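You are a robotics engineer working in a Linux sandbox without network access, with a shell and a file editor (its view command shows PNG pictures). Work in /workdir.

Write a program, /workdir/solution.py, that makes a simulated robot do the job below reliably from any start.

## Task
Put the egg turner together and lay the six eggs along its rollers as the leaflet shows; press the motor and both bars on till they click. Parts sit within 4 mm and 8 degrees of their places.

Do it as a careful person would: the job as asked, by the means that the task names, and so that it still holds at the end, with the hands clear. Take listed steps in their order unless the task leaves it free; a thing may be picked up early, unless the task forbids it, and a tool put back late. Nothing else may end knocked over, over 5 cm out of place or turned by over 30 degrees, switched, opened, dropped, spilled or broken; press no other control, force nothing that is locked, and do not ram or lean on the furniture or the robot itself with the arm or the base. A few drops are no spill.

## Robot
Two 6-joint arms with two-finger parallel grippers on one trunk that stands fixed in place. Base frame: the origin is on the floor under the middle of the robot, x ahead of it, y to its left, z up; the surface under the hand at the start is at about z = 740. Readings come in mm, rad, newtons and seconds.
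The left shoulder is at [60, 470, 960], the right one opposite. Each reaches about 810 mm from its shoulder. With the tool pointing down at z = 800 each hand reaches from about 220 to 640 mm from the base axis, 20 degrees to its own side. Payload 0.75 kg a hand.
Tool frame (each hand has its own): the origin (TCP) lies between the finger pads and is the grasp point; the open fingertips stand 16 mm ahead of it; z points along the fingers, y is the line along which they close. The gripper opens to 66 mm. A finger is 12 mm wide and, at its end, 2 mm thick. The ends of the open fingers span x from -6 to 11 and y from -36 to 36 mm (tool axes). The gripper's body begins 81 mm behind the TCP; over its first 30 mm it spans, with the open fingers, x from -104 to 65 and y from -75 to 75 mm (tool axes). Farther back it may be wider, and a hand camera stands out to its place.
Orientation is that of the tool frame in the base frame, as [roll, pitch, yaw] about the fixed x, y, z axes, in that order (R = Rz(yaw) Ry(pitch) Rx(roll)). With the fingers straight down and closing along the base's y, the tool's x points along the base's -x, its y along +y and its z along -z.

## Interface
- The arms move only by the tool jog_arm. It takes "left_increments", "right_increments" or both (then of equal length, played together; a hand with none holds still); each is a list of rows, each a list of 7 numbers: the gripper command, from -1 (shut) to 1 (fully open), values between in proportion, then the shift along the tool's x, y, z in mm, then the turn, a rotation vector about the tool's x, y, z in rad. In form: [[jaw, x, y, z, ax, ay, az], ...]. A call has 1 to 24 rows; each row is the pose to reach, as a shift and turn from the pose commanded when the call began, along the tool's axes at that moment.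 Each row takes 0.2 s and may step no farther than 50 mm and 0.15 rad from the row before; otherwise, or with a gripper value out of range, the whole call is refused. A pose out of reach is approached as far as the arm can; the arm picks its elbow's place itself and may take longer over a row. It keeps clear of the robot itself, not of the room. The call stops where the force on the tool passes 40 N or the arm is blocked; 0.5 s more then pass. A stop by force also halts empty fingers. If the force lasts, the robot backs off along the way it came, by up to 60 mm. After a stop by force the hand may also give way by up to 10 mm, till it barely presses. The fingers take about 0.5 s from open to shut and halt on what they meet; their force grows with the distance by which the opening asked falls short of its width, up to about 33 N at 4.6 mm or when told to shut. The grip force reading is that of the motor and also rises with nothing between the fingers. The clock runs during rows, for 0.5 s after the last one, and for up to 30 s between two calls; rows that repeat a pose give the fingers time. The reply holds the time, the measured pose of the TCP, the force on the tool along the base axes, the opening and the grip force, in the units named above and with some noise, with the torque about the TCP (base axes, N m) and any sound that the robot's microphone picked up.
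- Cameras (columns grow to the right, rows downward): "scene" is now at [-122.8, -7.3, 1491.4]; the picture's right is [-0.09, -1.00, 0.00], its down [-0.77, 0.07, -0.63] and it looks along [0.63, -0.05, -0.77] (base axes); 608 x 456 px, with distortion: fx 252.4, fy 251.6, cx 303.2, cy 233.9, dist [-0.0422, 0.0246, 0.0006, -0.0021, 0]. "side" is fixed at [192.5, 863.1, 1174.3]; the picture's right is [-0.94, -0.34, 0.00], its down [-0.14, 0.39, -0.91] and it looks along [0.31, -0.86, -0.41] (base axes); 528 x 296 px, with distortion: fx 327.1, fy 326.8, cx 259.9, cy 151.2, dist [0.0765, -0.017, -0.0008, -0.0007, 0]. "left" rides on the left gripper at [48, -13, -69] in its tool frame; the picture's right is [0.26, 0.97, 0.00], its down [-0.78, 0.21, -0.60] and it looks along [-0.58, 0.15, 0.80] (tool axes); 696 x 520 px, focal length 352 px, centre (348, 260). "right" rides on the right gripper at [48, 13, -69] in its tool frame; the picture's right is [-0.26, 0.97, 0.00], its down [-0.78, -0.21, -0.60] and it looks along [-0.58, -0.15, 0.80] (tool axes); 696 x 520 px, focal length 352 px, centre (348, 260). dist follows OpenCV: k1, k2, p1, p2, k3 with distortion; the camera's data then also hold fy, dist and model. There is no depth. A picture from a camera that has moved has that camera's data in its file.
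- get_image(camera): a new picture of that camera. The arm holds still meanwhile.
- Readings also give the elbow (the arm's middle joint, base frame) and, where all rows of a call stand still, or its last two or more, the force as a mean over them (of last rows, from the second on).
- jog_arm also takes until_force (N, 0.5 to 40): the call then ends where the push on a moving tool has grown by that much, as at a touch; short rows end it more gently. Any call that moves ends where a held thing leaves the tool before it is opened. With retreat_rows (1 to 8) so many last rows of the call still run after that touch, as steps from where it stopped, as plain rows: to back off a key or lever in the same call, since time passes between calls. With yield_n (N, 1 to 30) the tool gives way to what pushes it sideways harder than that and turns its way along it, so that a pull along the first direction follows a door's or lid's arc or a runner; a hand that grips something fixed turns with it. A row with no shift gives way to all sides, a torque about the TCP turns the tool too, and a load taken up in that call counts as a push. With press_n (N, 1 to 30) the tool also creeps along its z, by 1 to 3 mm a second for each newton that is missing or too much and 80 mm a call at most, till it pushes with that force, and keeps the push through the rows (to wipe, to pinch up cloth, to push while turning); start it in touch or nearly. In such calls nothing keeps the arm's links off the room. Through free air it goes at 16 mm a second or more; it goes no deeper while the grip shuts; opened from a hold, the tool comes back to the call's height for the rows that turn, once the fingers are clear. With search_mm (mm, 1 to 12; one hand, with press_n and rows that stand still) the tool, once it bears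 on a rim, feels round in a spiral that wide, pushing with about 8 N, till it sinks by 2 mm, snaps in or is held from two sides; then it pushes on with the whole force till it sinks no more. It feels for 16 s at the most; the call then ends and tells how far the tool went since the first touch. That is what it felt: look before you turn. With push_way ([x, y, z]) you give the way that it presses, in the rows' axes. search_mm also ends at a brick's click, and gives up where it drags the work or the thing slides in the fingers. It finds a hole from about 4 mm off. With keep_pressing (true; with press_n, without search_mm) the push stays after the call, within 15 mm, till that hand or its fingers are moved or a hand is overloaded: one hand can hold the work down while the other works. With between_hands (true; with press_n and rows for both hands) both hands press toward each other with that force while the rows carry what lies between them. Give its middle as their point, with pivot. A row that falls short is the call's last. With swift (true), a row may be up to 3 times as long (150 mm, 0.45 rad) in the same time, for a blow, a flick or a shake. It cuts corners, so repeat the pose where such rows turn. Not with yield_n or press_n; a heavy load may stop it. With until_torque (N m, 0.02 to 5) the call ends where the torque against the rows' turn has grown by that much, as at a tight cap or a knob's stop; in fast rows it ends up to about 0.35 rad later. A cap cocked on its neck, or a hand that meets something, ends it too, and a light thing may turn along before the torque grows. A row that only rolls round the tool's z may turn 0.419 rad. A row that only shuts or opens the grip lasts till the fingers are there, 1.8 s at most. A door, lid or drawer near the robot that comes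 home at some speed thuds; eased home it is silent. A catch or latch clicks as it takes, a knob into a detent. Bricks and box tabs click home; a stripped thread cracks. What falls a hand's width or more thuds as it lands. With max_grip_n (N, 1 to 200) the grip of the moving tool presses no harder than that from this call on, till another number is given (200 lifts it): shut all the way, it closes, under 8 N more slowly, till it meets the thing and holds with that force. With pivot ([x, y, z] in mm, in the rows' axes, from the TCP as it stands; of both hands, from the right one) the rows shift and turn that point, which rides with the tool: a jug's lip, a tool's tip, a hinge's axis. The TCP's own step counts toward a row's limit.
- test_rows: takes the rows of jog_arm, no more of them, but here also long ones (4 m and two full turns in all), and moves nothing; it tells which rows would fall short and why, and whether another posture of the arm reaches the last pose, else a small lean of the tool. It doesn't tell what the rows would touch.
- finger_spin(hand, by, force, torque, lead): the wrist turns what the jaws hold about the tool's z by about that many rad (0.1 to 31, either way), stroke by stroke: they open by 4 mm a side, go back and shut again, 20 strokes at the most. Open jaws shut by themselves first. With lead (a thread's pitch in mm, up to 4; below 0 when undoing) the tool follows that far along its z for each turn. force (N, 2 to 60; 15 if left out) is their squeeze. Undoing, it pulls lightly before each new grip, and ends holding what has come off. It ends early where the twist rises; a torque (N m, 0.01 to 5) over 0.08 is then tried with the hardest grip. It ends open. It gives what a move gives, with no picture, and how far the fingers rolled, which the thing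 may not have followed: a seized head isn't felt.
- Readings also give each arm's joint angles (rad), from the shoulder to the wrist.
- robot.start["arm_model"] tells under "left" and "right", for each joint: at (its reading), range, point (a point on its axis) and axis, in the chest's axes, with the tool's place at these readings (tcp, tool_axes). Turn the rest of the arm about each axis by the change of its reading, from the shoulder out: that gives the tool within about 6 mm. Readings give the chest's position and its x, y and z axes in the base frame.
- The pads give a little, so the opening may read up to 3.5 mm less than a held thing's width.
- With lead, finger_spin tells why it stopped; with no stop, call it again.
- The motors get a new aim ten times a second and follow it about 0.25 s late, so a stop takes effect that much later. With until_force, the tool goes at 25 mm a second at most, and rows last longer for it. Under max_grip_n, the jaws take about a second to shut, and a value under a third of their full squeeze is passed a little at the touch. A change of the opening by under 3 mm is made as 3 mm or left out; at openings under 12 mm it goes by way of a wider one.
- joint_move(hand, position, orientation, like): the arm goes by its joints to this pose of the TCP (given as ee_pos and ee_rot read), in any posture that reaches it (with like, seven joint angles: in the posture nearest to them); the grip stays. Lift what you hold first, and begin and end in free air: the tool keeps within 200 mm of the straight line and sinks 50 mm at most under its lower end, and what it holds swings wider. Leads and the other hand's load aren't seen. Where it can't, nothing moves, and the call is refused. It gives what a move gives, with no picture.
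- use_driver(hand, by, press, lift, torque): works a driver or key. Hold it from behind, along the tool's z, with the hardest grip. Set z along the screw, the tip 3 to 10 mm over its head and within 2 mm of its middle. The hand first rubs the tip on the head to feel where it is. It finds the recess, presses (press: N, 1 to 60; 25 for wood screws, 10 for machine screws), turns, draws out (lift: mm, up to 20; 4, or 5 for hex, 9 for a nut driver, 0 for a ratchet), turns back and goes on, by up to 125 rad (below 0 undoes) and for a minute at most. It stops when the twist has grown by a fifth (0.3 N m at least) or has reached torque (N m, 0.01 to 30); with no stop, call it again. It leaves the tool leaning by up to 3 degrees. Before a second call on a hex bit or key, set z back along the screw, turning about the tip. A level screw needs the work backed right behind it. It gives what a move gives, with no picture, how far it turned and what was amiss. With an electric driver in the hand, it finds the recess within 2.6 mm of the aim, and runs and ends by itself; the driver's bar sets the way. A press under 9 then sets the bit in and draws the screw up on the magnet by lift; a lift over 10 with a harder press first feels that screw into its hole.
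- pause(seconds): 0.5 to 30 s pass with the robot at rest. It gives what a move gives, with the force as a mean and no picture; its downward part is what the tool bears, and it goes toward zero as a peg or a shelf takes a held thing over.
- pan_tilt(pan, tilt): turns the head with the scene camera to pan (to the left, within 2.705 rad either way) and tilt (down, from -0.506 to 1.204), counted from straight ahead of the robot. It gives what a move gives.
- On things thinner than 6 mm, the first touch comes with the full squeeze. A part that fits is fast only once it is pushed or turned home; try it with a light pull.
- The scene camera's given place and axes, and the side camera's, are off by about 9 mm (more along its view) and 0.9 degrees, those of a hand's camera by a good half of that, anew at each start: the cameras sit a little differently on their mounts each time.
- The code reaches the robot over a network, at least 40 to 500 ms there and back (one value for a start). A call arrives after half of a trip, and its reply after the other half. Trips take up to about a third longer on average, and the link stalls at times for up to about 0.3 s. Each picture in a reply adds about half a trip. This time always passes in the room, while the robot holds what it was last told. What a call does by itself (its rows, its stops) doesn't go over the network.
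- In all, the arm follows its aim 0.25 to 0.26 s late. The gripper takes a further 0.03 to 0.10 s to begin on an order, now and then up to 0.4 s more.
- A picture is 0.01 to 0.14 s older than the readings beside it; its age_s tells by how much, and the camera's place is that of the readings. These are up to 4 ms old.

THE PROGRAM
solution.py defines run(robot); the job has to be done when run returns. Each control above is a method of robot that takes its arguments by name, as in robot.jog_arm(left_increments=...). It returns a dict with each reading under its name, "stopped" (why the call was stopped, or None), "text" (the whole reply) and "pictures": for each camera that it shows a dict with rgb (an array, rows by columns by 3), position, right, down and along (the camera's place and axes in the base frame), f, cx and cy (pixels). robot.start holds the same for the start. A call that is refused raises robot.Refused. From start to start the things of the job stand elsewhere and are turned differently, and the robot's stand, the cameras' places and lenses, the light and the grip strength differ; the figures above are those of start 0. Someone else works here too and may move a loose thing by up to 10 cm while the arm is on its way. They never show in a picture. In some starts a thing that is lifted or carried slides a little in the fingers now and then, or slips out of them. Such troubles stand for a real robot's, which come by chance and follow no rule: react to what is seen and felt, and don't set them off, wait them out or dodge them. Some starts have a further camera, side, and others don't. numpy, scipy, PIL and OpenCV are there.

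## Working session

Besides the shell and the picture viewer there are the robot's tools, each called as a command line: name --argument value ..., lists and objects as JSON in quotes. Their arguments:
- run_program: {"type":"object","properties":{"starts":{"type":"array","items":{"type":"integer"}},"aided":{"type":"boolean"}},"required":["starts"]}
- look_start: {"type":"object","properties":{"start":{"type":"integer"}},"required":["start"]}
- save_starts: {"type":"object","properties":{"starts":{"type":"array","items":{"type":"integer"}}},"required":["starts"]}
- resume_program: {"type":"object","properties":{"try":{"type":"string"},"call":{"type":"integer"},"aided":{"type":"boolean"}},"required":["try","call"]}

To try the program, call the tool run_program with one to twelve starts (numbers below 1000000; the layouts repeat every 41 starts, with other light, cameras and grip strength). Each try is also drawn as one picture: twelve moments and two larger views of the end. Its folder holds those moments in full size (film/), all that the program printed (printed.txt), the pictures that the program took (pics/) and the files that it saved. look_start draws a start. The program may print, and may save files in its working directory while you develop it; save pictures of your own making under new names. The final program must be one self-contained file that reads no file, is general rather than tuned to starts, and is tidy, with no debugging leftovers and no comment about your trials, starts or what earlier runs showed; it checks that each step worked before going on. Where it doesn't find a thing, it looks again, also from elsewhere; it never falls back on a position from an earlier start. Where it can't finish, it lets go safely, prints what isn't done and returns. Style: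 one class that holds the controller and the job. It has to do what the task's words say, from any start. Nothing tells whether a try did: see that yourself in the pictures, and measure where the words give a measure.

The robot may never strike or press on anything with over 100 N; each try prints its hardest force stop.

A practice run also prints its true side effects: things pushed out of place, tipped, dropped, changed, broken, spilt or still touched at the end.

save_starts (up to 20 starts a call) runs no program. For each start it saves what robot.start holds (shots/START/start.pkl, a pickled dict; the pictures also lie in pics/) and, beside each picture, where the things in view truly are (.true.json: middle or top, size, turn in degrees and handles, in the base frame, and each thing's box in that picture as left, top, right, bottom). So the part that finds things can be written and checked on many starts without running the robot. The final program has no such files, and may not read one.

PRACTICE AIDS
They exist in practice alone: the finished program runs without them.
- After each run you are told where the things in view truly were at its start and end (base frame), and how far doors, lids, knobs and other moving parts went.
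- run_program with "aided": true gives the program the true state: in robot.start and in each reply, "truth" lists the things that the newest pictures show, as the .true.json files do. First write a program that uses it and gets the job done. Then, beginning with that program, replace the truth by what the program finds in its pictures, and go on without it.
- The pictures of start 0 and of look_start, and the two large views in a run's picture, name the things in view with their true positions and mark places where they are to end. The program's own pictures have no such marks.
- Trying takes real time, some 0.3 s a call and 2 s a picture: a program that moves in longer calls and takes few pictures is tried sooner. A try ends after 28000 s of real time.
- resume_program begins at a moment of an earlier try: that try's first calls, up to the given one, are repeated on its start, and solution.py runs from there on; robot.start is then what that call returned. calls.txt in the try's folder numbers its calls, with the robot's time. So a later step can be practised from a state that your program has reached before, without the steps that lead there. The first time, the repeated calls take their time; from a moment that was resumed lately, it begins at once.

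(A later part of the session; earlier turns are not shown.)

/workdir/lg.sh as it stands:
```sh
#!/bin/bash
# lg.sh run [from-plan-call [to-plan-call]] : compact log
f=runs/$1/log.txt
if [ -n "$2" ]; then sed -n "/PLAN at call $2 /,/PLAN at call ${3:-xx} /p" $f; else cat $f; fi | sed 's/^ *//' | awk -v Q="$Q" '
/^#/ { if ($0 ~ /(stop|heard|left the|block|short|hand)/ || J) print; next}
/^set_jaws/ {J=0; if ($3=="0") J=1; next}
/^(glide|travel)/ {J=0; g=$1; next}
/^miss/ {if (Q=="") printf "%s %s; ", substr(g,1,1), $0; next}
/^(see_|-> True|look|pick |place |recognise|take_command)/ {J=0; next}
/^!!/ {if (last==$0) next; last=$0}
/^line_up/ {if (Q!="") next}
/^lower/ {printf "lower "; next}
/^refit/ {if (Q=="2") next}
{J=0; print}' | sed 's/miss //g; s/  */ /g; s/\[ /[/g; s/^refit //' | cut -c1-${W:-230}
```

View /workdir/v/a.png

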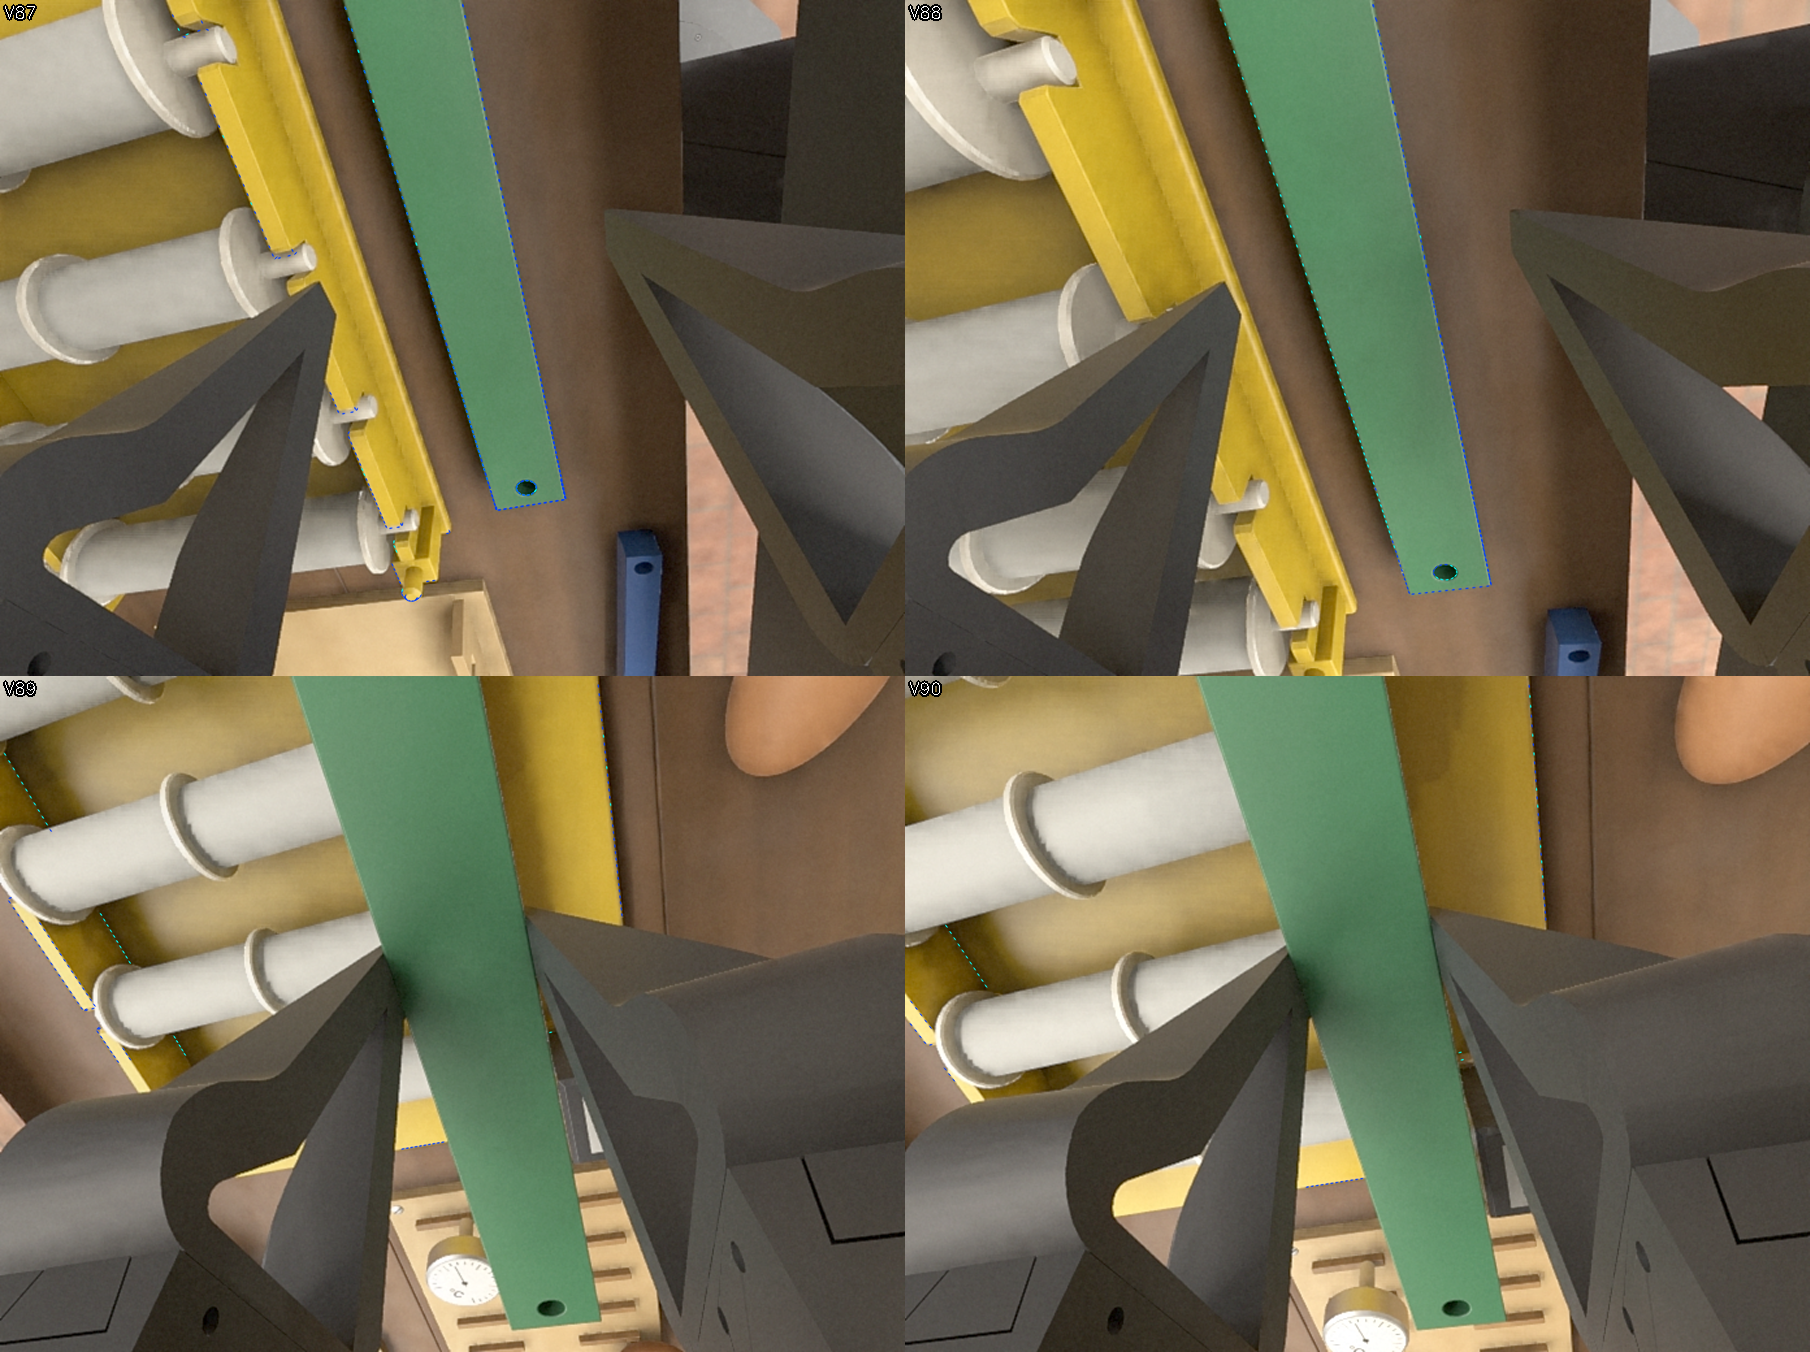

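```bash
cd /workdir && for a in "3 455 521" "8 463 521" "5 398 460" "4 337 376"; do set -- $a; echo == $1; Q=1 W=130 ./lg.sh 028_start$1 $2 $3 | grep -E "^(F.*(frame|idler)|PLAN|push|inspect|lower|!!|SEEN.*idler|#)" | awk '/^inspect/{p=1} p||/^(#|F.*frame)/' | sed 's/ gear//; s/ jog_arm//' | head -20; done
```

```text
== 3
F120 frame V97 s0.66 n827 [2.8 1.5 -0.6] [-0.1 -0.5 -0.4]
#464 r 1 F [2. 0.3 7. ] w 43.2 29.9 
F127 frame V99 s0.87 n382 [0.3 1.2 0.7] [0.1 -0.2 -0. ]
F129 frame V100 s0.90 n619 [0.1 0.1 0.6] [0.2 -0.3 0. ]
F130 frame V101 s0.90 n521 [-0.3 -0.3 -0.5] [0. -0.3 -0.1]
F132 frame V102 s0.80 n413 [-0.3 0.3 -0.2] [0.1 -0.1 -0.1]
#487 r 1 F [-1.5 -0.7 1.3] w 0.0 20.5 
#494 r 2 F [3.6 2.7 26.1] w 0.0 20.8 heard: snap
inspect (t=1061)
F133 frame V103 s0.85 n395 [0.7 -0.2 -0.6] [0. -0.1 0.1]
F134 idler V103 s0.77 n56 [0.6 -0.2 -0.5] [0.1 -2.7 0.2]
SEEN True idler[526.8 -30.7 768.1] x [1.0, 0.04, 0.0] seat 2 TRUE [523, -30, 768] yaw 90 tilt 34
F139 idler V103 s0.69 n42 [-0.4 0.2 0.2] [0. -0.5 -1.2]
SEEN True idler[525.3 -140.4 768.1] x [-1.0, 0.0, -0.0] seat 0 TRUE [523, -142, 768] yaw -90 tilt 11
F140 idler V103 s0.89 n44 [0.1 0.3 0.6] [-0.3 -3.3 -1.1]
SEEN True idler[527.4 -88.7 768.8] x [0.99, -0.12, 0.06] seat None TRUE [525, -86, 768] yaw -90 tilt 169
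F141 frame V104 s0.89 n371 [-0.6 -1.2 0.1] [0.1 -0. 0.1]
F142 idler V104 s0.87 n39 [1.7 -1.7 -0.7] [-0.3 -3. -0.5]
SEEN True idler[527.6 -92.8 768.2] x [0.99, -0.11, 0.0] seat None TRUE [525, -86, 768] yaw -90 tilt 169
PLAN at call 509 idler move(right idler gear[527.6 -92.8 768.2] [527. -87.1 768.2] g2 c5.3 pick3.9 o17 place0.6 l1.9)
== 8
#474 r 1 F [0.2 -0.6 4.9] w 43.2 33.1 
F127 frame V98 s0.85 n381 [-0.2 0.9 0.5] [0.1 -0.1 -0. ]
F129 frame V99 s0.88 n619 [0.2 0.4 0.3] [0.2 -0.2 -0. ]
F130 frame V100 s0.88 n515 [0. -0.2 0.1] [0. -0.2 -0. ]
F132 frame V101 s0.80 n385 [-0.9 -0.2 -0.8] [0.1 -0.1 -0.1]
#498 r 1 F [0.8 1. -2. ] w 0.0 25.1 
#506 r 2 F [1.2 0.2 21.6] w 0.0 25.2 heard: snap
inspect (t=1173)
F133 frame V102 s0.90 n391 [1. 0.3 -0.1] [-0. -0.2 -0.2]
F136 idler V102 s0.86 n57 [0.5 -0.1 -0.2] [0.1 -2.4 1.7]
SEEN True idler[522.6 -32.5 768.1] x [-1.0, -0.06, -0.0] seat 2 TRUE [523, -30, 768] yaw 91 tilt 79
F137 idler V102 s0.89 n44 [0.1 -0.2 0.5] [0.1 1. 1. ]
SEEN True idler[523.6 -143.7 768.1] x [-1.0, 0.0, 0.0] seat 0 TRUE [525, -142, 768] yaw 90 tilt 56
F138 idler V102 s0.80 n46 [0.2 1. -1.4] [-0.1 1.4 5.9]
SEEN True idler[522.2 -84.3 768.1] x [0.99, 0.17, 0.0] seat None TRUE [523, -86, 768] yaw -90 tilt 34
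F141 frame V103 s0.88 n350 [-0.3 -1.1 -0.3] [0.1 -0.1 0.3]
F142 idler V103 s0.80 n54 [-0.7 1. 1.1] [0.3 -2.6 -3.2]
SEEN True idler[522.1 -86.1 767.8] x [1.0, -0.03, -0.0] seat None TRUE [523, -86, 768] yaw -90 tilt 34
PLAN at call 521 idler move(right idler gear[522.1 -86.1 767.8] [523.2 -89.4 767.8] g2 c5.4 pick4.1 o17 place0.5 l1.9)
== 5
#410 r 1 F [-0.3 -0.7 6.5] w 43.3 33.3 
F115 frame V95 s0.91 n344 [-0.1 1.5 0.4] [0. -0.1 -0.2]
F117 frame V96 s0.89 n289 [0.1 -0. 0.9] [0. -0. 0.1]
F118 frame V97 s0.86 n354 [-0.2 -0.2 -0.7] [0.1 -0.1 -0.2]
F120 frame V98 s0.90 n311 [-0.3 -0.4 0.2] [0.1 -0. 0.1]
#438 r 1 F [7.1 5.3 -1.1] w 0.0 25.8 
#444 r 2 F [3.6 2.7 13.5] w 0.0 25.7 heard: snap
inspect (t=1060)
F121 frame V99 s0.87 n401 [1.1 0.2 -0.1] [-0. -0. -0.]
F122 idler V99 s0.72 n60 [-0. -0. 1.3] [-0.1 -2.4 -0.5]
SEEN True idler[527.6 68.4 770.2] x [0.99, -0.05, 0.12] seat None TRUE [524, 70, 768] yaw -90 tilt 11
F123 idler V99 s0.75 n55 [0. -0.9 1.4] [0. -4.8 -9.8]
SEEN True idler[526.8 9.9 768.4] x [-0.98, 0.17, -0.0] seat None TRUE [524, 13, 768] yaw -90 tilt 40
F124 idler V99 s0.75 n53 [0.4 1.1 0.6] [-0. -4.9 -3.2]
SEEN True idler[526.3 -42.2 769. ] x [-0.99, 0.06, -0.08] seat 0 TRUE [523, -43, 768] yaw 90 tilt 34
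F129 frame V100 s0.90 n353 [-0.2 -1.1 -0.6] [0. 0. 0.1]
F130 idler V100 s0.75 n52 [-0.1 -1.1 0.3] [-0.1 -2.2 8.3]
SEEN True idler[527. 68.6 767.8] x [1.0, -0.01, 0.0] seat 2 TRUE [524, 70, 768] yaw -90 tilt 11
F131 idler V100 s0.73 n56 [-0.3 0.7 1.1] [0.1 -3.4 -2. ]
SEEN True idler[525.3 8.1 773. ] x [-1.0, -0.04, -0.0] seat None TRUE [524, 13, 768] yaw -90 tilt 40
== 4
#349 l 1 F [0.7 -0.3 9.1] w 26.4 32.6 
F96 frame V73 s0.92 n136 [-0.5 0.5 -0.1] [0. 0. 0.1]
F98 frame V74 s1.00 n35 [-0.2 -0.4 -0. ] [-0. 0. -0.2]
F99 frame V75 s0.93 n267 [0.1 -0.3 -0.6] [-0.1 0. -0.1]
inspect (t=908)
F101 frame V76 s0.88 n460 [-0. 0.9 0.1] [-0. 0. -0.4]
F106 idler V76 s0.74 n54 [0. -0.6 1.1] [-0.1 -5.4 -3.4]
SEEN True idler[524.5 -87.5 768. ] x [0.99, -0.13, 0.0] seat None TRUE [523, -86, 768] yaw -91 tilt 56
F107 idler V76 s0.70 n43 [0.2 0.2 -0.2] [-0. 0.8 -3.9]
SEEN True idler[524.7 -140.4 768. ] x [-1.0, 0.01, 0.0] seat 0 TRUE [524, -142, 768] yaw 91 tilt 11
F108 idler V76 s0.79 n53 [-0. -0.1 -0.5] [-0. 0.4 -0.4]
SEEN True idler[525.1 -29. 767.9] x [-1.0, -0.03, -0.0] seat 2 TRUE [524, -30, 768] yaw -90 tilt 79
F109 frame V77 s0.91 n390 [-0.1 -1.1 -0. ] [0. 0. 0.2]
F110 idler V77 s0.78 n54 [-0.6 1.8 1.9] [-0. -2.9 1.2]
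SEEN True idler[524.2 -83.2 767.9] x [1.0, -0.03, 0.0] seat None TRUE [523, -86, 768] yaw -91 tilt 56
PLAN at call 376 idler move(right idler gear[524.2 -83.2 767.9] [525.2 -86.6 767.9] g3 c5.5 pick4.1 o17 place0.6 l1.9)
```

```bash
cd /workdir && Q=1 W=150 ./lg.sh 028_start6 1164 | grep -E "^(PLAN|AXIS|SEEN True egg)" | grep -E "PLAN|AXIS" | sed 's/ move//' | head -30;  Q=1 W=150 ./lg.sh 028_start6 1259 1293 | grep -v "^#" | head -30
```

```text
PLAN at call 1164 egg(right egg[433. -494.3 760.2] [475.7 -31.2 787.3] g8 c0.8 pick0.1 o52 place0.7 l1.0)
AXIS [432.7 -494. 760.1] down 0 -> -1 yaw -178 TRUE [430, -494, 760] yaw 92 tilt 0 pitch 0
PLAN at call 1197 egg(right egg[501.5 -327.7 768.1] [475.2 -86.8 785.9] g10 c0.4 pick0.0 o52 place0.4 l1.0)
AXIS [501.2 -327.4 769. ] down -0 -> -3 yaw -179 TRUE [498, -327, 768] yaw 91 tilt 3 pitch 1
PLAN at call 1231 egg(right egg[621.9 -297.5 760.5] [409.5 -31.5 786.4] g9 c0.7 pick0.3 o52 place0.3 l1.0)
AXIS [622. -297. 760.] down 1 -> 0 yaw 10 TRUE [618, -297, 760] yaw -80 tilt 0 pitch 0
PLAN at call 1259 egg(right egg[384.9 -470.1 760.1] [412.7 -86.7 786.5] g28 c2.8 pick1.2 o50 place0.4 l1.0)
AXIS [385. -470.1 760. ] down 0 -> 13 yaw -63 TRUE [382, -470, 759] yaw 33 tilt 154 pitch 13
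PLAN at call 1293 egg(right egg[353.7 -506.5 760.1] [476.5 -143.1 786.8] g11 c0.2 pick0.1 o52 place0.2 l1.0)
AXIS [353.7 -506.7 760.1] down -0 -> 1 yaw -50 TRUE [350, -506, 760] yaw -140 tilt 0 pitch 0
PLAN at call 1326 egg(right egg[624.1 -213.8 760.1] [410.8 -142.7 786.4] g4 c3.3 pick2.0 o52 place1.1 l2.1)
AXIS [624.5 -213.4 760. ] down 1 -> -0 yaw 91 TRUE [621, -214, 760] yaw 1 tilt 0 pitch 0
AXIS [412.2 -143.7 787.3] down -0 -> 1 yaw 2 TRUE [409, -143, 786] yaw -90 tilt 6 pitch 1
AXIS [409.5 -32.1 787.3] down -0 -> 2 yaw -0 TRUE [407, -30, 786] yaw -90 tilt 9 pitch 0
AXIS [475. -87.7 787.3] down 0 -> 0 yaw 1 TRUE [472, -86, 786] yaw -90 tilt 10 pitch 0
AXIS [475.5 -31.4 787.3] down -0 -> 1 yaw -0 TRUE [473, -30, 786] yaw -90 tilt 11 pitch 0
AXIS [477.2 -143.2 787.3] down -0 -> 1 yaw 0 TRUE [474, -142, 786] yaw -90 tilt 11 pitch 0
AXIS [409.8 -88.1 787.3] down 0 -> 2 yaw 1 TRUE [407, -86, 786] yaw 90 tilt 167 pitch 0
PLAN at call 1259 egg move(right egg[384.9 -470.1 760.1] [412.7 -86.7 786.5] g28 c2.8 pick1.2 o50 place0.4 l1.0)
F334 egg V233 s1.00 n57 [-0.2 0.6 0.2] [0. 0. -0.8]
SEEN True egg[353.7 -506.5 760.1] x [0.66, -0.75, 0.0] seat None TRUE [350, -506, 760] yaw -140 tilt 0 pitch 0
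F335 egg V233 s0.94 n70 [0. 0.1 -1.2] [0.2 0.1 -1.7]
F336 egg V233 s0.94 n70 [0. 0.1 -1.2] [0.2 0.1 -1.7]
SEEN True egg[385. -470.1 760. ] x [0.48, -0.88, -0.01] seat None TRUE [382, -470, 759] yaw 33 tilt 154 pitch 13
F337 egg V233 s0.99 n68 [0. -0.2 -0.5] [9.4 5.1 -0.8]
F338 egg V234 s1.00 n70 [0.8 -0.8 -0.7] [9.3 5. 1.4]
AXIS [385. -470.1 760. ] down 0 -> 13 yaw -63 TRUE [382, -470, 759] yaw 33 tilt 154 pitch 13
F339 egg V235 s0.97 n132 [0.1 -0.5 -0.7] [-0. -0. 0.1]
SEEN True egg[385.1 -470.6 759.5] x [0.45, -0.86, -0.23] seat None TRUE [382, -470, 759] yaw 33 tilt 154 pitch 13
lower -> -0.87
F340 egg V236 s0.99 n42 [-0.1 0.2 0.6] [0. 0. 0.1]
F341 frame V236 s0.99 n76 [-2.5 -0.9 0. ] [-0. -0. -0.1]
F342 egg V237 s1.00 n42 [0.1 -0.1 0.3] [0. 0. -0.1]
F343 frame V237 s0.00 n0 [0. 0. 0.] [0. 0. 0.]
lower -> -1.27
F344 frame V238 s0.99 n80 [0.3 -0. 0.2] [0. -0. -0.]
F345 egg V238 s1.00 n64 [0.3 0.1 0.1] [-0. 0. -0.3]
SEEN True egg[410.5 -87.4 786.8] x [1.0, 0.0, 0.0] seat 4 TRUE [407, -87, 786] yaw 90 tilt 170 pitch 0
PLAN at call 1293 egg move(right egg[353.7 -506.5 760.1] [476.5 -143.1 786.8] g11 c0.2 pick0.1 o52 place0.2 l1.0)
```

```bash
cd /workdir && for s in 5 8 9; do echo == $s; grep -n -B14 -A1 "left the tool" runs/028_start$s/log.txt | grep -E "#|travel|glide|lower" | sed 's/^[0-9]*[-:] *//; s/ jog_arm//; s/; the commanded.*one//' | cut -c1-170; done; grep -B40 "thud" runs/028_start5/log.txt | grep -E "PLAN|SEEN|#.*w 3|travel|glide" | sed 's/^ *//' | cut -c1-200 | tail -12
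```

```text
== 5
glide left <[406.2 199.8 805. ] t15> 
#189 l 4 F [-0.9  0.3  1.1] w 39.8 0.1  
lower left <[406.2 199.8 779.3] t15> (t=454)
glide left <[406.2 199.8 779.3] t15> 
#190 l 9 F [-0.3 -0.9  2.7] w 39.8 0.1  
glide left <[406.2 199.8 778.1] t15> 
#191 l 3 F [-3.3  4.   1.7] w 39.8 0.0  
#192 l 1 F [-4.2  3.6  1.5] w 26.5 32.6  
glide left <[406.1 200.  816.7] t14> (t=460)
#193 l 10 F [ 1.2 -2.7  0.1] w 0.0 25.4 stopped in row 7 (left hand): the held thing left the tool 
#798 l 7 F [ 0.5 -0.7  1.7] w 52.6 0.1  
glide left <[279.7 -53.6 784.5] t19> 
#799 l 3 F [-2.5  5.7  2.2] w 52.6 0.2  
#800 l 1 F [-2.2  4.1  1.3] w 38.2 32.4  
glide left <[279.9 -52.9 825. ] t19> (t=1865)
#801 l 11 F [ 0.4 -1.2 -2.7] w 38.2 32.7  
glide left <[279.5 -53.2 865. ] t19> (t=1868)
#802 l 9 F [-0.7  0.6  0.1] w 0.0 25.0 stopped in row 8 (left hand): the held thing left the tool heard: thud, thud
== 8
glide left <[510.9 344.3 794.4] t13> 
#350 l 4 F [ 7.5 -1.9 -0.5] w 40.1 0.0  
glide left <[510.9 344.3 792.9] t13> 
#351 l 4 F [ 4.3 -2.   0.1] w 40.1 0.0  
lower left <[510.9 344.3 768.7] t13> (t=811)
glide left <[510.9 344.3 768.7] t13> 
#352 l 10 F [0.7 0.  1.9] w 40.1 0.1  
#353 l 1 F [-2.1  0.6  2.3] w 26.5 32.9  
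glide left <[509.9 344.9 805.2] t13> (t=815)
#354 l 10 F [ 1.8 -1.4  0.7] w 0.0 26.1 stopped in row 7 (left hand): the held thing left the tool 
== 9
glide left <[433.4 362.2 791.9] t14> 
#167 l 3 F [-2.8  1.2  2.1] w 39.9 0.0  
glide left <[433.4 362.2 790.4] t14> 
#168 l 3 F [-1.  -0.1  1.3] w 39.9 0.1  
lower left <[433.4 362.2 767.8] t14> (t=414)
glide left <[433.4 362.2 767.8] t14> 
#169 l 8 F [-0.5 -0.2  2.1] w 39.9 0.0  
#170 l 1 F [1.1 0.1 3.1] w 26.4 33.1  
glide left <[433.1 362.9 805.5] t15> (t=418)
#171 l 10 F [ 1.1 -1.  -0.1] w 0.0 25.4 stopped in row 8 (left hand): the held thing left the tool 
SEEN True thermometer[278.4 -60.9 770.5] x [0.04, -0.01, 1.0] seat None TRUE [276, -58, 759] yaw 42 tilt 0
travel left <[280.  -53.5 808.5] t19> (t=1853)
SEEN True thermometer[278.6 -61.  769. ] x [0.01, -0.01, 1.0] seat None TRUE [276, -58, 759] yaw 42 tilt 0
glide left <[279.7 -53.6 802.5] t19> 
glide left <[279.7 -53.6 785.6] t19> 
glide left <[279.7 -53.6 784.5] t19> 
#800 jog_arm l 1 F [-2.2  4.1  1.3] w 38.2 32.4  
glide left <[279.9 -52.9 825. ] t19> (t=1865)
#801 jog_arm l 11 F [ 0.4 -1.2 -2.7] w 38.2 32.7  
glide left <[279.5 -53.2 865. ] t19> (t=1868)
```

```bash
cd /workdir && wc -l src/*.py && cat src/a_math.py src/b_shape.py
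```

```text
  138 src/a_math.py
  122 src/b_shape.py
  133 src/c_vision.py
  140 src/d_models.py
   74 src/e_colour.py
  100 src/f_kinds.py
  216 src/g_ground.py
   93 src/h_plan.py
  363 src/m_arm.py
  382 src/n_job.py
    4 src/z_run.py
 1765 total
from functools import lru_cache
from itertools import product
from types import SimpleNamespace as Record

import cv2
import numpy as np
from scipy.optimize import least_squares
from scipy.spatial import ConvexHull
from scipy.spatial.transform import Rotation

X, Y, Z = np.eye(3)
TABLE = 740.0
HANDS = ("left", "right")


# ---------------------------------------------------------------- poses (4 x 4, mm)

def unit(v):
    return v / (np.linalg.norm(v, axis=-1, keepdims=True) + 1e-12)


def pose(place=(0, 0, 0), axes=None):
    out = np.eye(4)
    out[:3, 3] = place
    if axes is not None:
        out[:3, :3] = axes
    return out


def spin(vector):
    return cv2.Rodrigues(np.asarray(vector, float))[0]


def turn_of(axes):
    return Rotation.from_matrix(axes[:3, :3]).as_rotvec()


def screw(step):
    return pose(step[:3], spin(step[3:]))


def inverse(at):
    return pose(-at[:3, :3].T @ at[:3, 3], at[:3, :3].T)


def apply(at, points):
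    return points @ at[:3, :3].T + at[:3, 3]


def shifted(at, by):
    return pose(at[:3, 3] + by, at[:3, :3])


def nudged(at, step):
    """Shift a pose and turn it about its own origin, both along the outer axes."""
    return pose(at[:3, 3] + step[:3], spin(step[3:]) @ at[:3, :3])


def offset(start, end):
    """The step that nudges start onto end."""
    return np.r_[end[:3, 3] - start[:3, 3], turn_of(end[:3, :3] @ start[:3, :3].T)]


def along(axis, up=Z):
    """Axes whose x is axis and whose z is as near to up as that allows."""
    axis = unit(np.asarray(axis, float))
    side = np.cross(up, axis)
    side = unit(side if np.linalg.norm(side) > 1e-6 else np.cross(axis, X if abs(axis[0]) < 0.9 else Y))
    return np.c_[axis, side, np.cross(axis, side)]


# ---------------------------------------------------------------- arm kinematics

LOWEST = np.array([-3.05, -1.81, 0.21, -3.05, 0.05, -3.05])
HIGHEST = np.array([3.05, 1.22, 3.1, 3.05, 2.19, 3.05])
WORK_LOWEST = np.array([-1.0, -1.0, 0.45, -1.6, 0.3, -2.85])
WORK_HIGHEST = np.array([1.7, 1.19, 2.7, 1.6, 2.05, 2.85])
SHOULDER = {"left": np.array([60.0, 470, 960]), "right": np.array([60.0, -470, 960])}
MIRROR = {"left": np.array([-1, 1, 1, -1, 1, -1]), "right": np.ones(6)}
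UPPER_ARM, FOREARM, HAND_LENGTH = np.array([60.0, 0, 300]), 300.0, 199.7


def forward(hand, joints):
    q = joints * MIRROR[hand]
    upper = spin(Z * q[0]) @ spin(Y * q[1])
    fore = upper @ spin(Y * q[2])
    tool = fore @ spin(Z * q[3]) @ spin(Y * q[4]) @ spin(Z * q[5])
    return pose(SHOULDER[hand] + upper @ UPPER_ARM + fore[:, 2] * FOREARM + tool[:, 2] * HAND_LENGTH, tool)


def backward(hand, tools):
    """Elbow-up joint angles for one tool pose or a stack of them; NaN where out of reach."""
    wrist = tools[..., :3, 3] - tools[..., :3, 2] * HAND_LENGTH - SHOULDER[hand]
    span, upper = np.linalg.norm(wrist, axis=-1), np.linalg.norm(UPPER_ARM)
    yaw = np.arctan2(wrist[..., 1], wrist[..., 0])
    dip = np.arccos(wrist[..., 2] / span)
    with np.errstate(invalid="ignore"):
        shoulder = dip - np.arccos((upper ** 2 + span ** 2 - FOREARM ** 2) / (2 * upper * span))
        fore = dip + np.arccos((FOREARM ** 2 + span ** 2 - upper ** 2) / (2 * FOREARM * span))
    shoulder = shoulder - np.arctan2(UPPER_ARM[0], UPPER_ARM[2])
    cy, sy, cf, sf = np.cos(yaw), np.sin(yaw), np.cos(fore), np.sin(fore)
    rows = [np.stack(r, -1) for r in ((cy * cf, sy * cf, -sf), (-sy, cy, 0 * cy), (cy * sf, sy * sf, cf))]
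    m = np.stack(rows, -2) @ tools[..., :3, :3]
    wrist_joints = (np.arctan2(m[..., 1, 2], m[..., 0, 2]), np.arccos(np.clip(m[..., 2, 2], -1, 1)),
                    np.arctan2(m[..., 2, 1], -m[..., 2, 0]))
    return np.stack([yaw, shoulder, fore - shoulder, *wrist_joints], -1) * MIRROR[hand]


def jacobian(hand, joints):
    """How the tool moves (mm, rad) for each joint."""
    now = forward(hand, joints)
    return np.array([offset(now, forward(hand, joints + 1e-5 * e)) / 1e-5 for e in np.eye(6)]).T


def strain(hand, tools):
    """How awkward tool poses are for an arm; infinite where it cannot work."""
    q = backward(hand, tools)
    room = np.minimum(q - WORK_LOWEST, WORK_HIGHEST - q)
    with np.errstate(invalid="ignore"):
        cost = (np.maximum(1 - room / [0.3, 0.1, 0.3, 0.5, 0.3, 0.5], 0) ** 2).sum(-1) + 0.1 * q[..., 3] ** 2
        return np.where((room > 0).all(-1), cost, np.inf)


def wobble(hand, tools):
    """Strain for fine work: a nearly straight elbow also magnifies the scatter of the arm's aim."""
    bend = backward(hand, tools)[..., 2] - np.arctan2(UPPER_ARM[0], UPPER_ARM[2])
    return strain(hand, tools) + np.nan_to_num(0.3 / np.tan(np.clip(bend, 0.2, np.pi / 2)) ** 2)


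SOFTNESS = np.array([0.8, 4, 4, 1.2, 5, 2.3]) / 1000  # a joint's friction is all there after so long a move


def lag(hand, joints, sense):
    """How far the joints rest beyond their command, by sag and by friction against the sense of their last motion."""
    reach = np.linalg.norm(forward(hand, joints)[:2, 3] - SHOULDER[hand][:2])
    band = np.array([2.8, 1 + 0.035 * reach, 7, 3.2, 3.7, 4.7])
    sag = np.array([0, max(3, 0.025 * reach - 7.5) + band[1], 5.5 * np.sin(joints[1] + joints[2]), 0, 1.3, 0])
    return (sag - band * sense) / 1000


# ---------------------------------------------------------------- shapes made of convex pieces

MOST_FACES = 16


def convex(corners, step=2.5):
    """A convex piece: its face planes, and points along its edges with the two faces that meet there."""
    corners = np.asarray(corners, float)
    hull = ConvexHull(corners)
    edges = []
    for a, (face, others) in enumerate(zip(hull.simplices, hull.neighbors)):
        for k, b in enumerate(others):
            normals = hull.equations[[a, b], :3]
            if a < b and normals[0] @ normals[1] < 0.97:
                start, end = corners[np.sort(np.delete(face, k))]
                count = max(1, int(np.linalg.norm(end - start) / step + 0.37))
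                edges += [(start + (end - start) * (i + 0.5) / count, unit(end - start), *normals) for i in range(count)]
    return Record(corners=[corners], planes=[np.unique(hull.equations.round(5), axis=0)],
                  edges=np.array(edges), rims=np.zeros((0, 2, 3)), walls=np.zeros((0, 9)))


def box(xs, ys, zs):
    return convex(list(product(xs, ys, zs)))


def circle(at, place, radius, step=2.0):
    angles = np.linspace(0, 2 * np.pi, max(12, int(2 * np.pi * radius / step + 0.37)), endpoint=False)
    out = np.c_[0 * angles, np.cos(angles), np.sin(angles)]
    return np.stack([apply(at, out * radius + X * place), np.cross(X, out) @ at[:3, :3].T], 1)


def lathe(profile, at=np.eye(4), rims=(), smooth=False, step=2.0):
    """A body of revolution about the x axis of at. Profile and extra rims are (x, radius) pairs."""
    profile = np.array(profile, float)
    around = np.linspace(0, 2 * np.pi, MOST_FACES - 2, endpoint=False)
    out = np.c_[0 * around, np.cos(around), np.sin(around)]
    piece = Record(corners=[], planes=[], edges=np.zeros((0, 4, 3)), walls=[])
    for (x0, r0), (x1, r1) in zip(profile, profile[1:]):
        if x1 > x0:
            piece.corners.append(apply(at, np.r_[out * r0 + X * x0, out * r1 + X * x1]))
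            piece.planes.append(np.unique(ConvexHull(piece.corners[-1]).equations.round(4), axis=0))
            count = max(1, int(np.hypot(x1 - x0, r1 - r0) / step + 0.37))
            for share in (np.arange(count) + 0.5) / count:
                middle = apply(at, X * (x0 + (x1 - x0) * share))
                piece.walls.append([*middle, *at[:3, 0], r0 + (r1 - r0) * share, (r1 - r0) / (x1 - x0), 0])
    rings = [circle(at, *rim) for rim in [*rims, *([] if smooth else profile)]]
    piece.rims, piece.walls = np.concatenate([np.zeros((0, 2, 3)), *rings]), np.array(piece.walls)
    return piece


def upright(x, y, z=0):
    return pose((x, y, z), along(Z, -X))


def solids_of(corners, planes):
    faces = np.tile([0.0, 0, 0, -1e3], (len(planes), max(map(len, planes)), 1))
    for slot, own in zip(faces, planes):
        slot[:len(own)] = own
    middles = np.array([(c.min(0) + c.max(0)) / 2 for c in corners])
    radii = np.array([np.linalg.norm(c - m, axis=1).max() for c, m in zip(corners, middles)])
    return Record(faces=faces, middles=middles, radii=radii)


def shape(*pieces, marks=()):
    """Join pieces; edges that a neighbouring piece continues flush are no edges of the whole."""
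    corners = [c for piece in pieces for c in piece.corners]
    solids = solids_of(corners, [p for piece in pieces for p in piece.planes])
    edges = np.concatenate([piece.edges for piece in pieces])
    if len(edges):
        at, first, second = edges[:, 0], edges[:, 2], edges[:, 3]
        one, other, both = (distance(solids, at + 0.3 * unit(way)) < 0
                            for way in (first - second, second - first, first + second))
        edges = edges[((one == other) & ~both) | ((one != other) & both)]
    lines = np.concatenate([edges[:, :2], *[piece.rims for piece in pieces], *marks])
    return Record(solids=solids, lines=lines, walls=np.concatenate([piece.walls for piece in pieces]),
                  corners=np.concatenate(corners), hulls=corners)


def distance(solids, points, beyond=30.0):
    """How far each point lies outside the solids (never overestimated, capped at beyond)."""
    gaps = np.linalg.norm(points[:, None] - solids.middles, axis=2) - solids.radii
    point, solid = np.nonzero(gaps < beyond)
    faces = solids.faces[solid]
    out = np.full(len(points), beyond)
    depth = (np.einsum("nmk,nk->nm", faces[..., :3], points[point]) + faces[..., 3]).max(1)
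    np.minimum.at(out, point, np.maximum(depth, gaps[point, solid]))
    return out


def hidden(solids, eye, points, skin=0.25):
    """Which points have a solid between them and the eye."""
    rays, to_middle = unit(points - eye), solids.middles - eye
    aside = (to_middle ** 2).sum(1) - (rays @ to_middle.T) ** 2
    point, solid = np.nonzero(aside < solids.radii ** 2)
    faces = solids.faces[solid]
    at_eye = (solids.faces[..., :3] @ eye + solids.faces[..., 3])[solid] + skin
    at_point = np.einsum("nmk,nk->nm", faces[..., :3], points[point]) + faces[..., 3] + skin
    cross = at_point / (at_point - at_eye + 1e-9)
    enter = np.where(at_point > 0, np.where(at_eye > 0, 2, cross), 0).max(1)
    leave = np.where((at_point <= 0) & (at_eye > 0), cross, 1).min(1)
    out = np.zeros(len(points), bool)
    out[point[enter < leave]] = True
    return out


def outline(model, eye):
    """Points and directions of all the lines that a shape shows to an eye, hidden ones included."""
    middle, axis, radius, slope = model.walls[:, :3], model.walls[:, 3:6], model.walls[:, 6:7], model.walls[:, 7:8]
    ahead = ((eye - middle) * axis).sum(1, keepdims=True)
    toward = eye - middle - ahead * axis
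    cos = (radius + slope * ahead) / (np.linalg.norm(toward, axis=1, keepdims=True) + 1e-9)
    grazed = np.abs(cos[:, 0]) < 1
    toward, sin = unit(toward), np.sqrt(1 - np.minimum(cos ** 2, 1))
    lines = [model.lines]
    for side in (-1, 1):
        out = cos * toward + side * sin * np.cross(axis, toward)
        points = middle + radius * out
        lines.append(np.stack([points, unit(np.cross(out - slope * axis, points - eye))], 1)[grazed])
    lines = np.concatenate(lines)
    return lines[:, 0], lines[:, 1]
```

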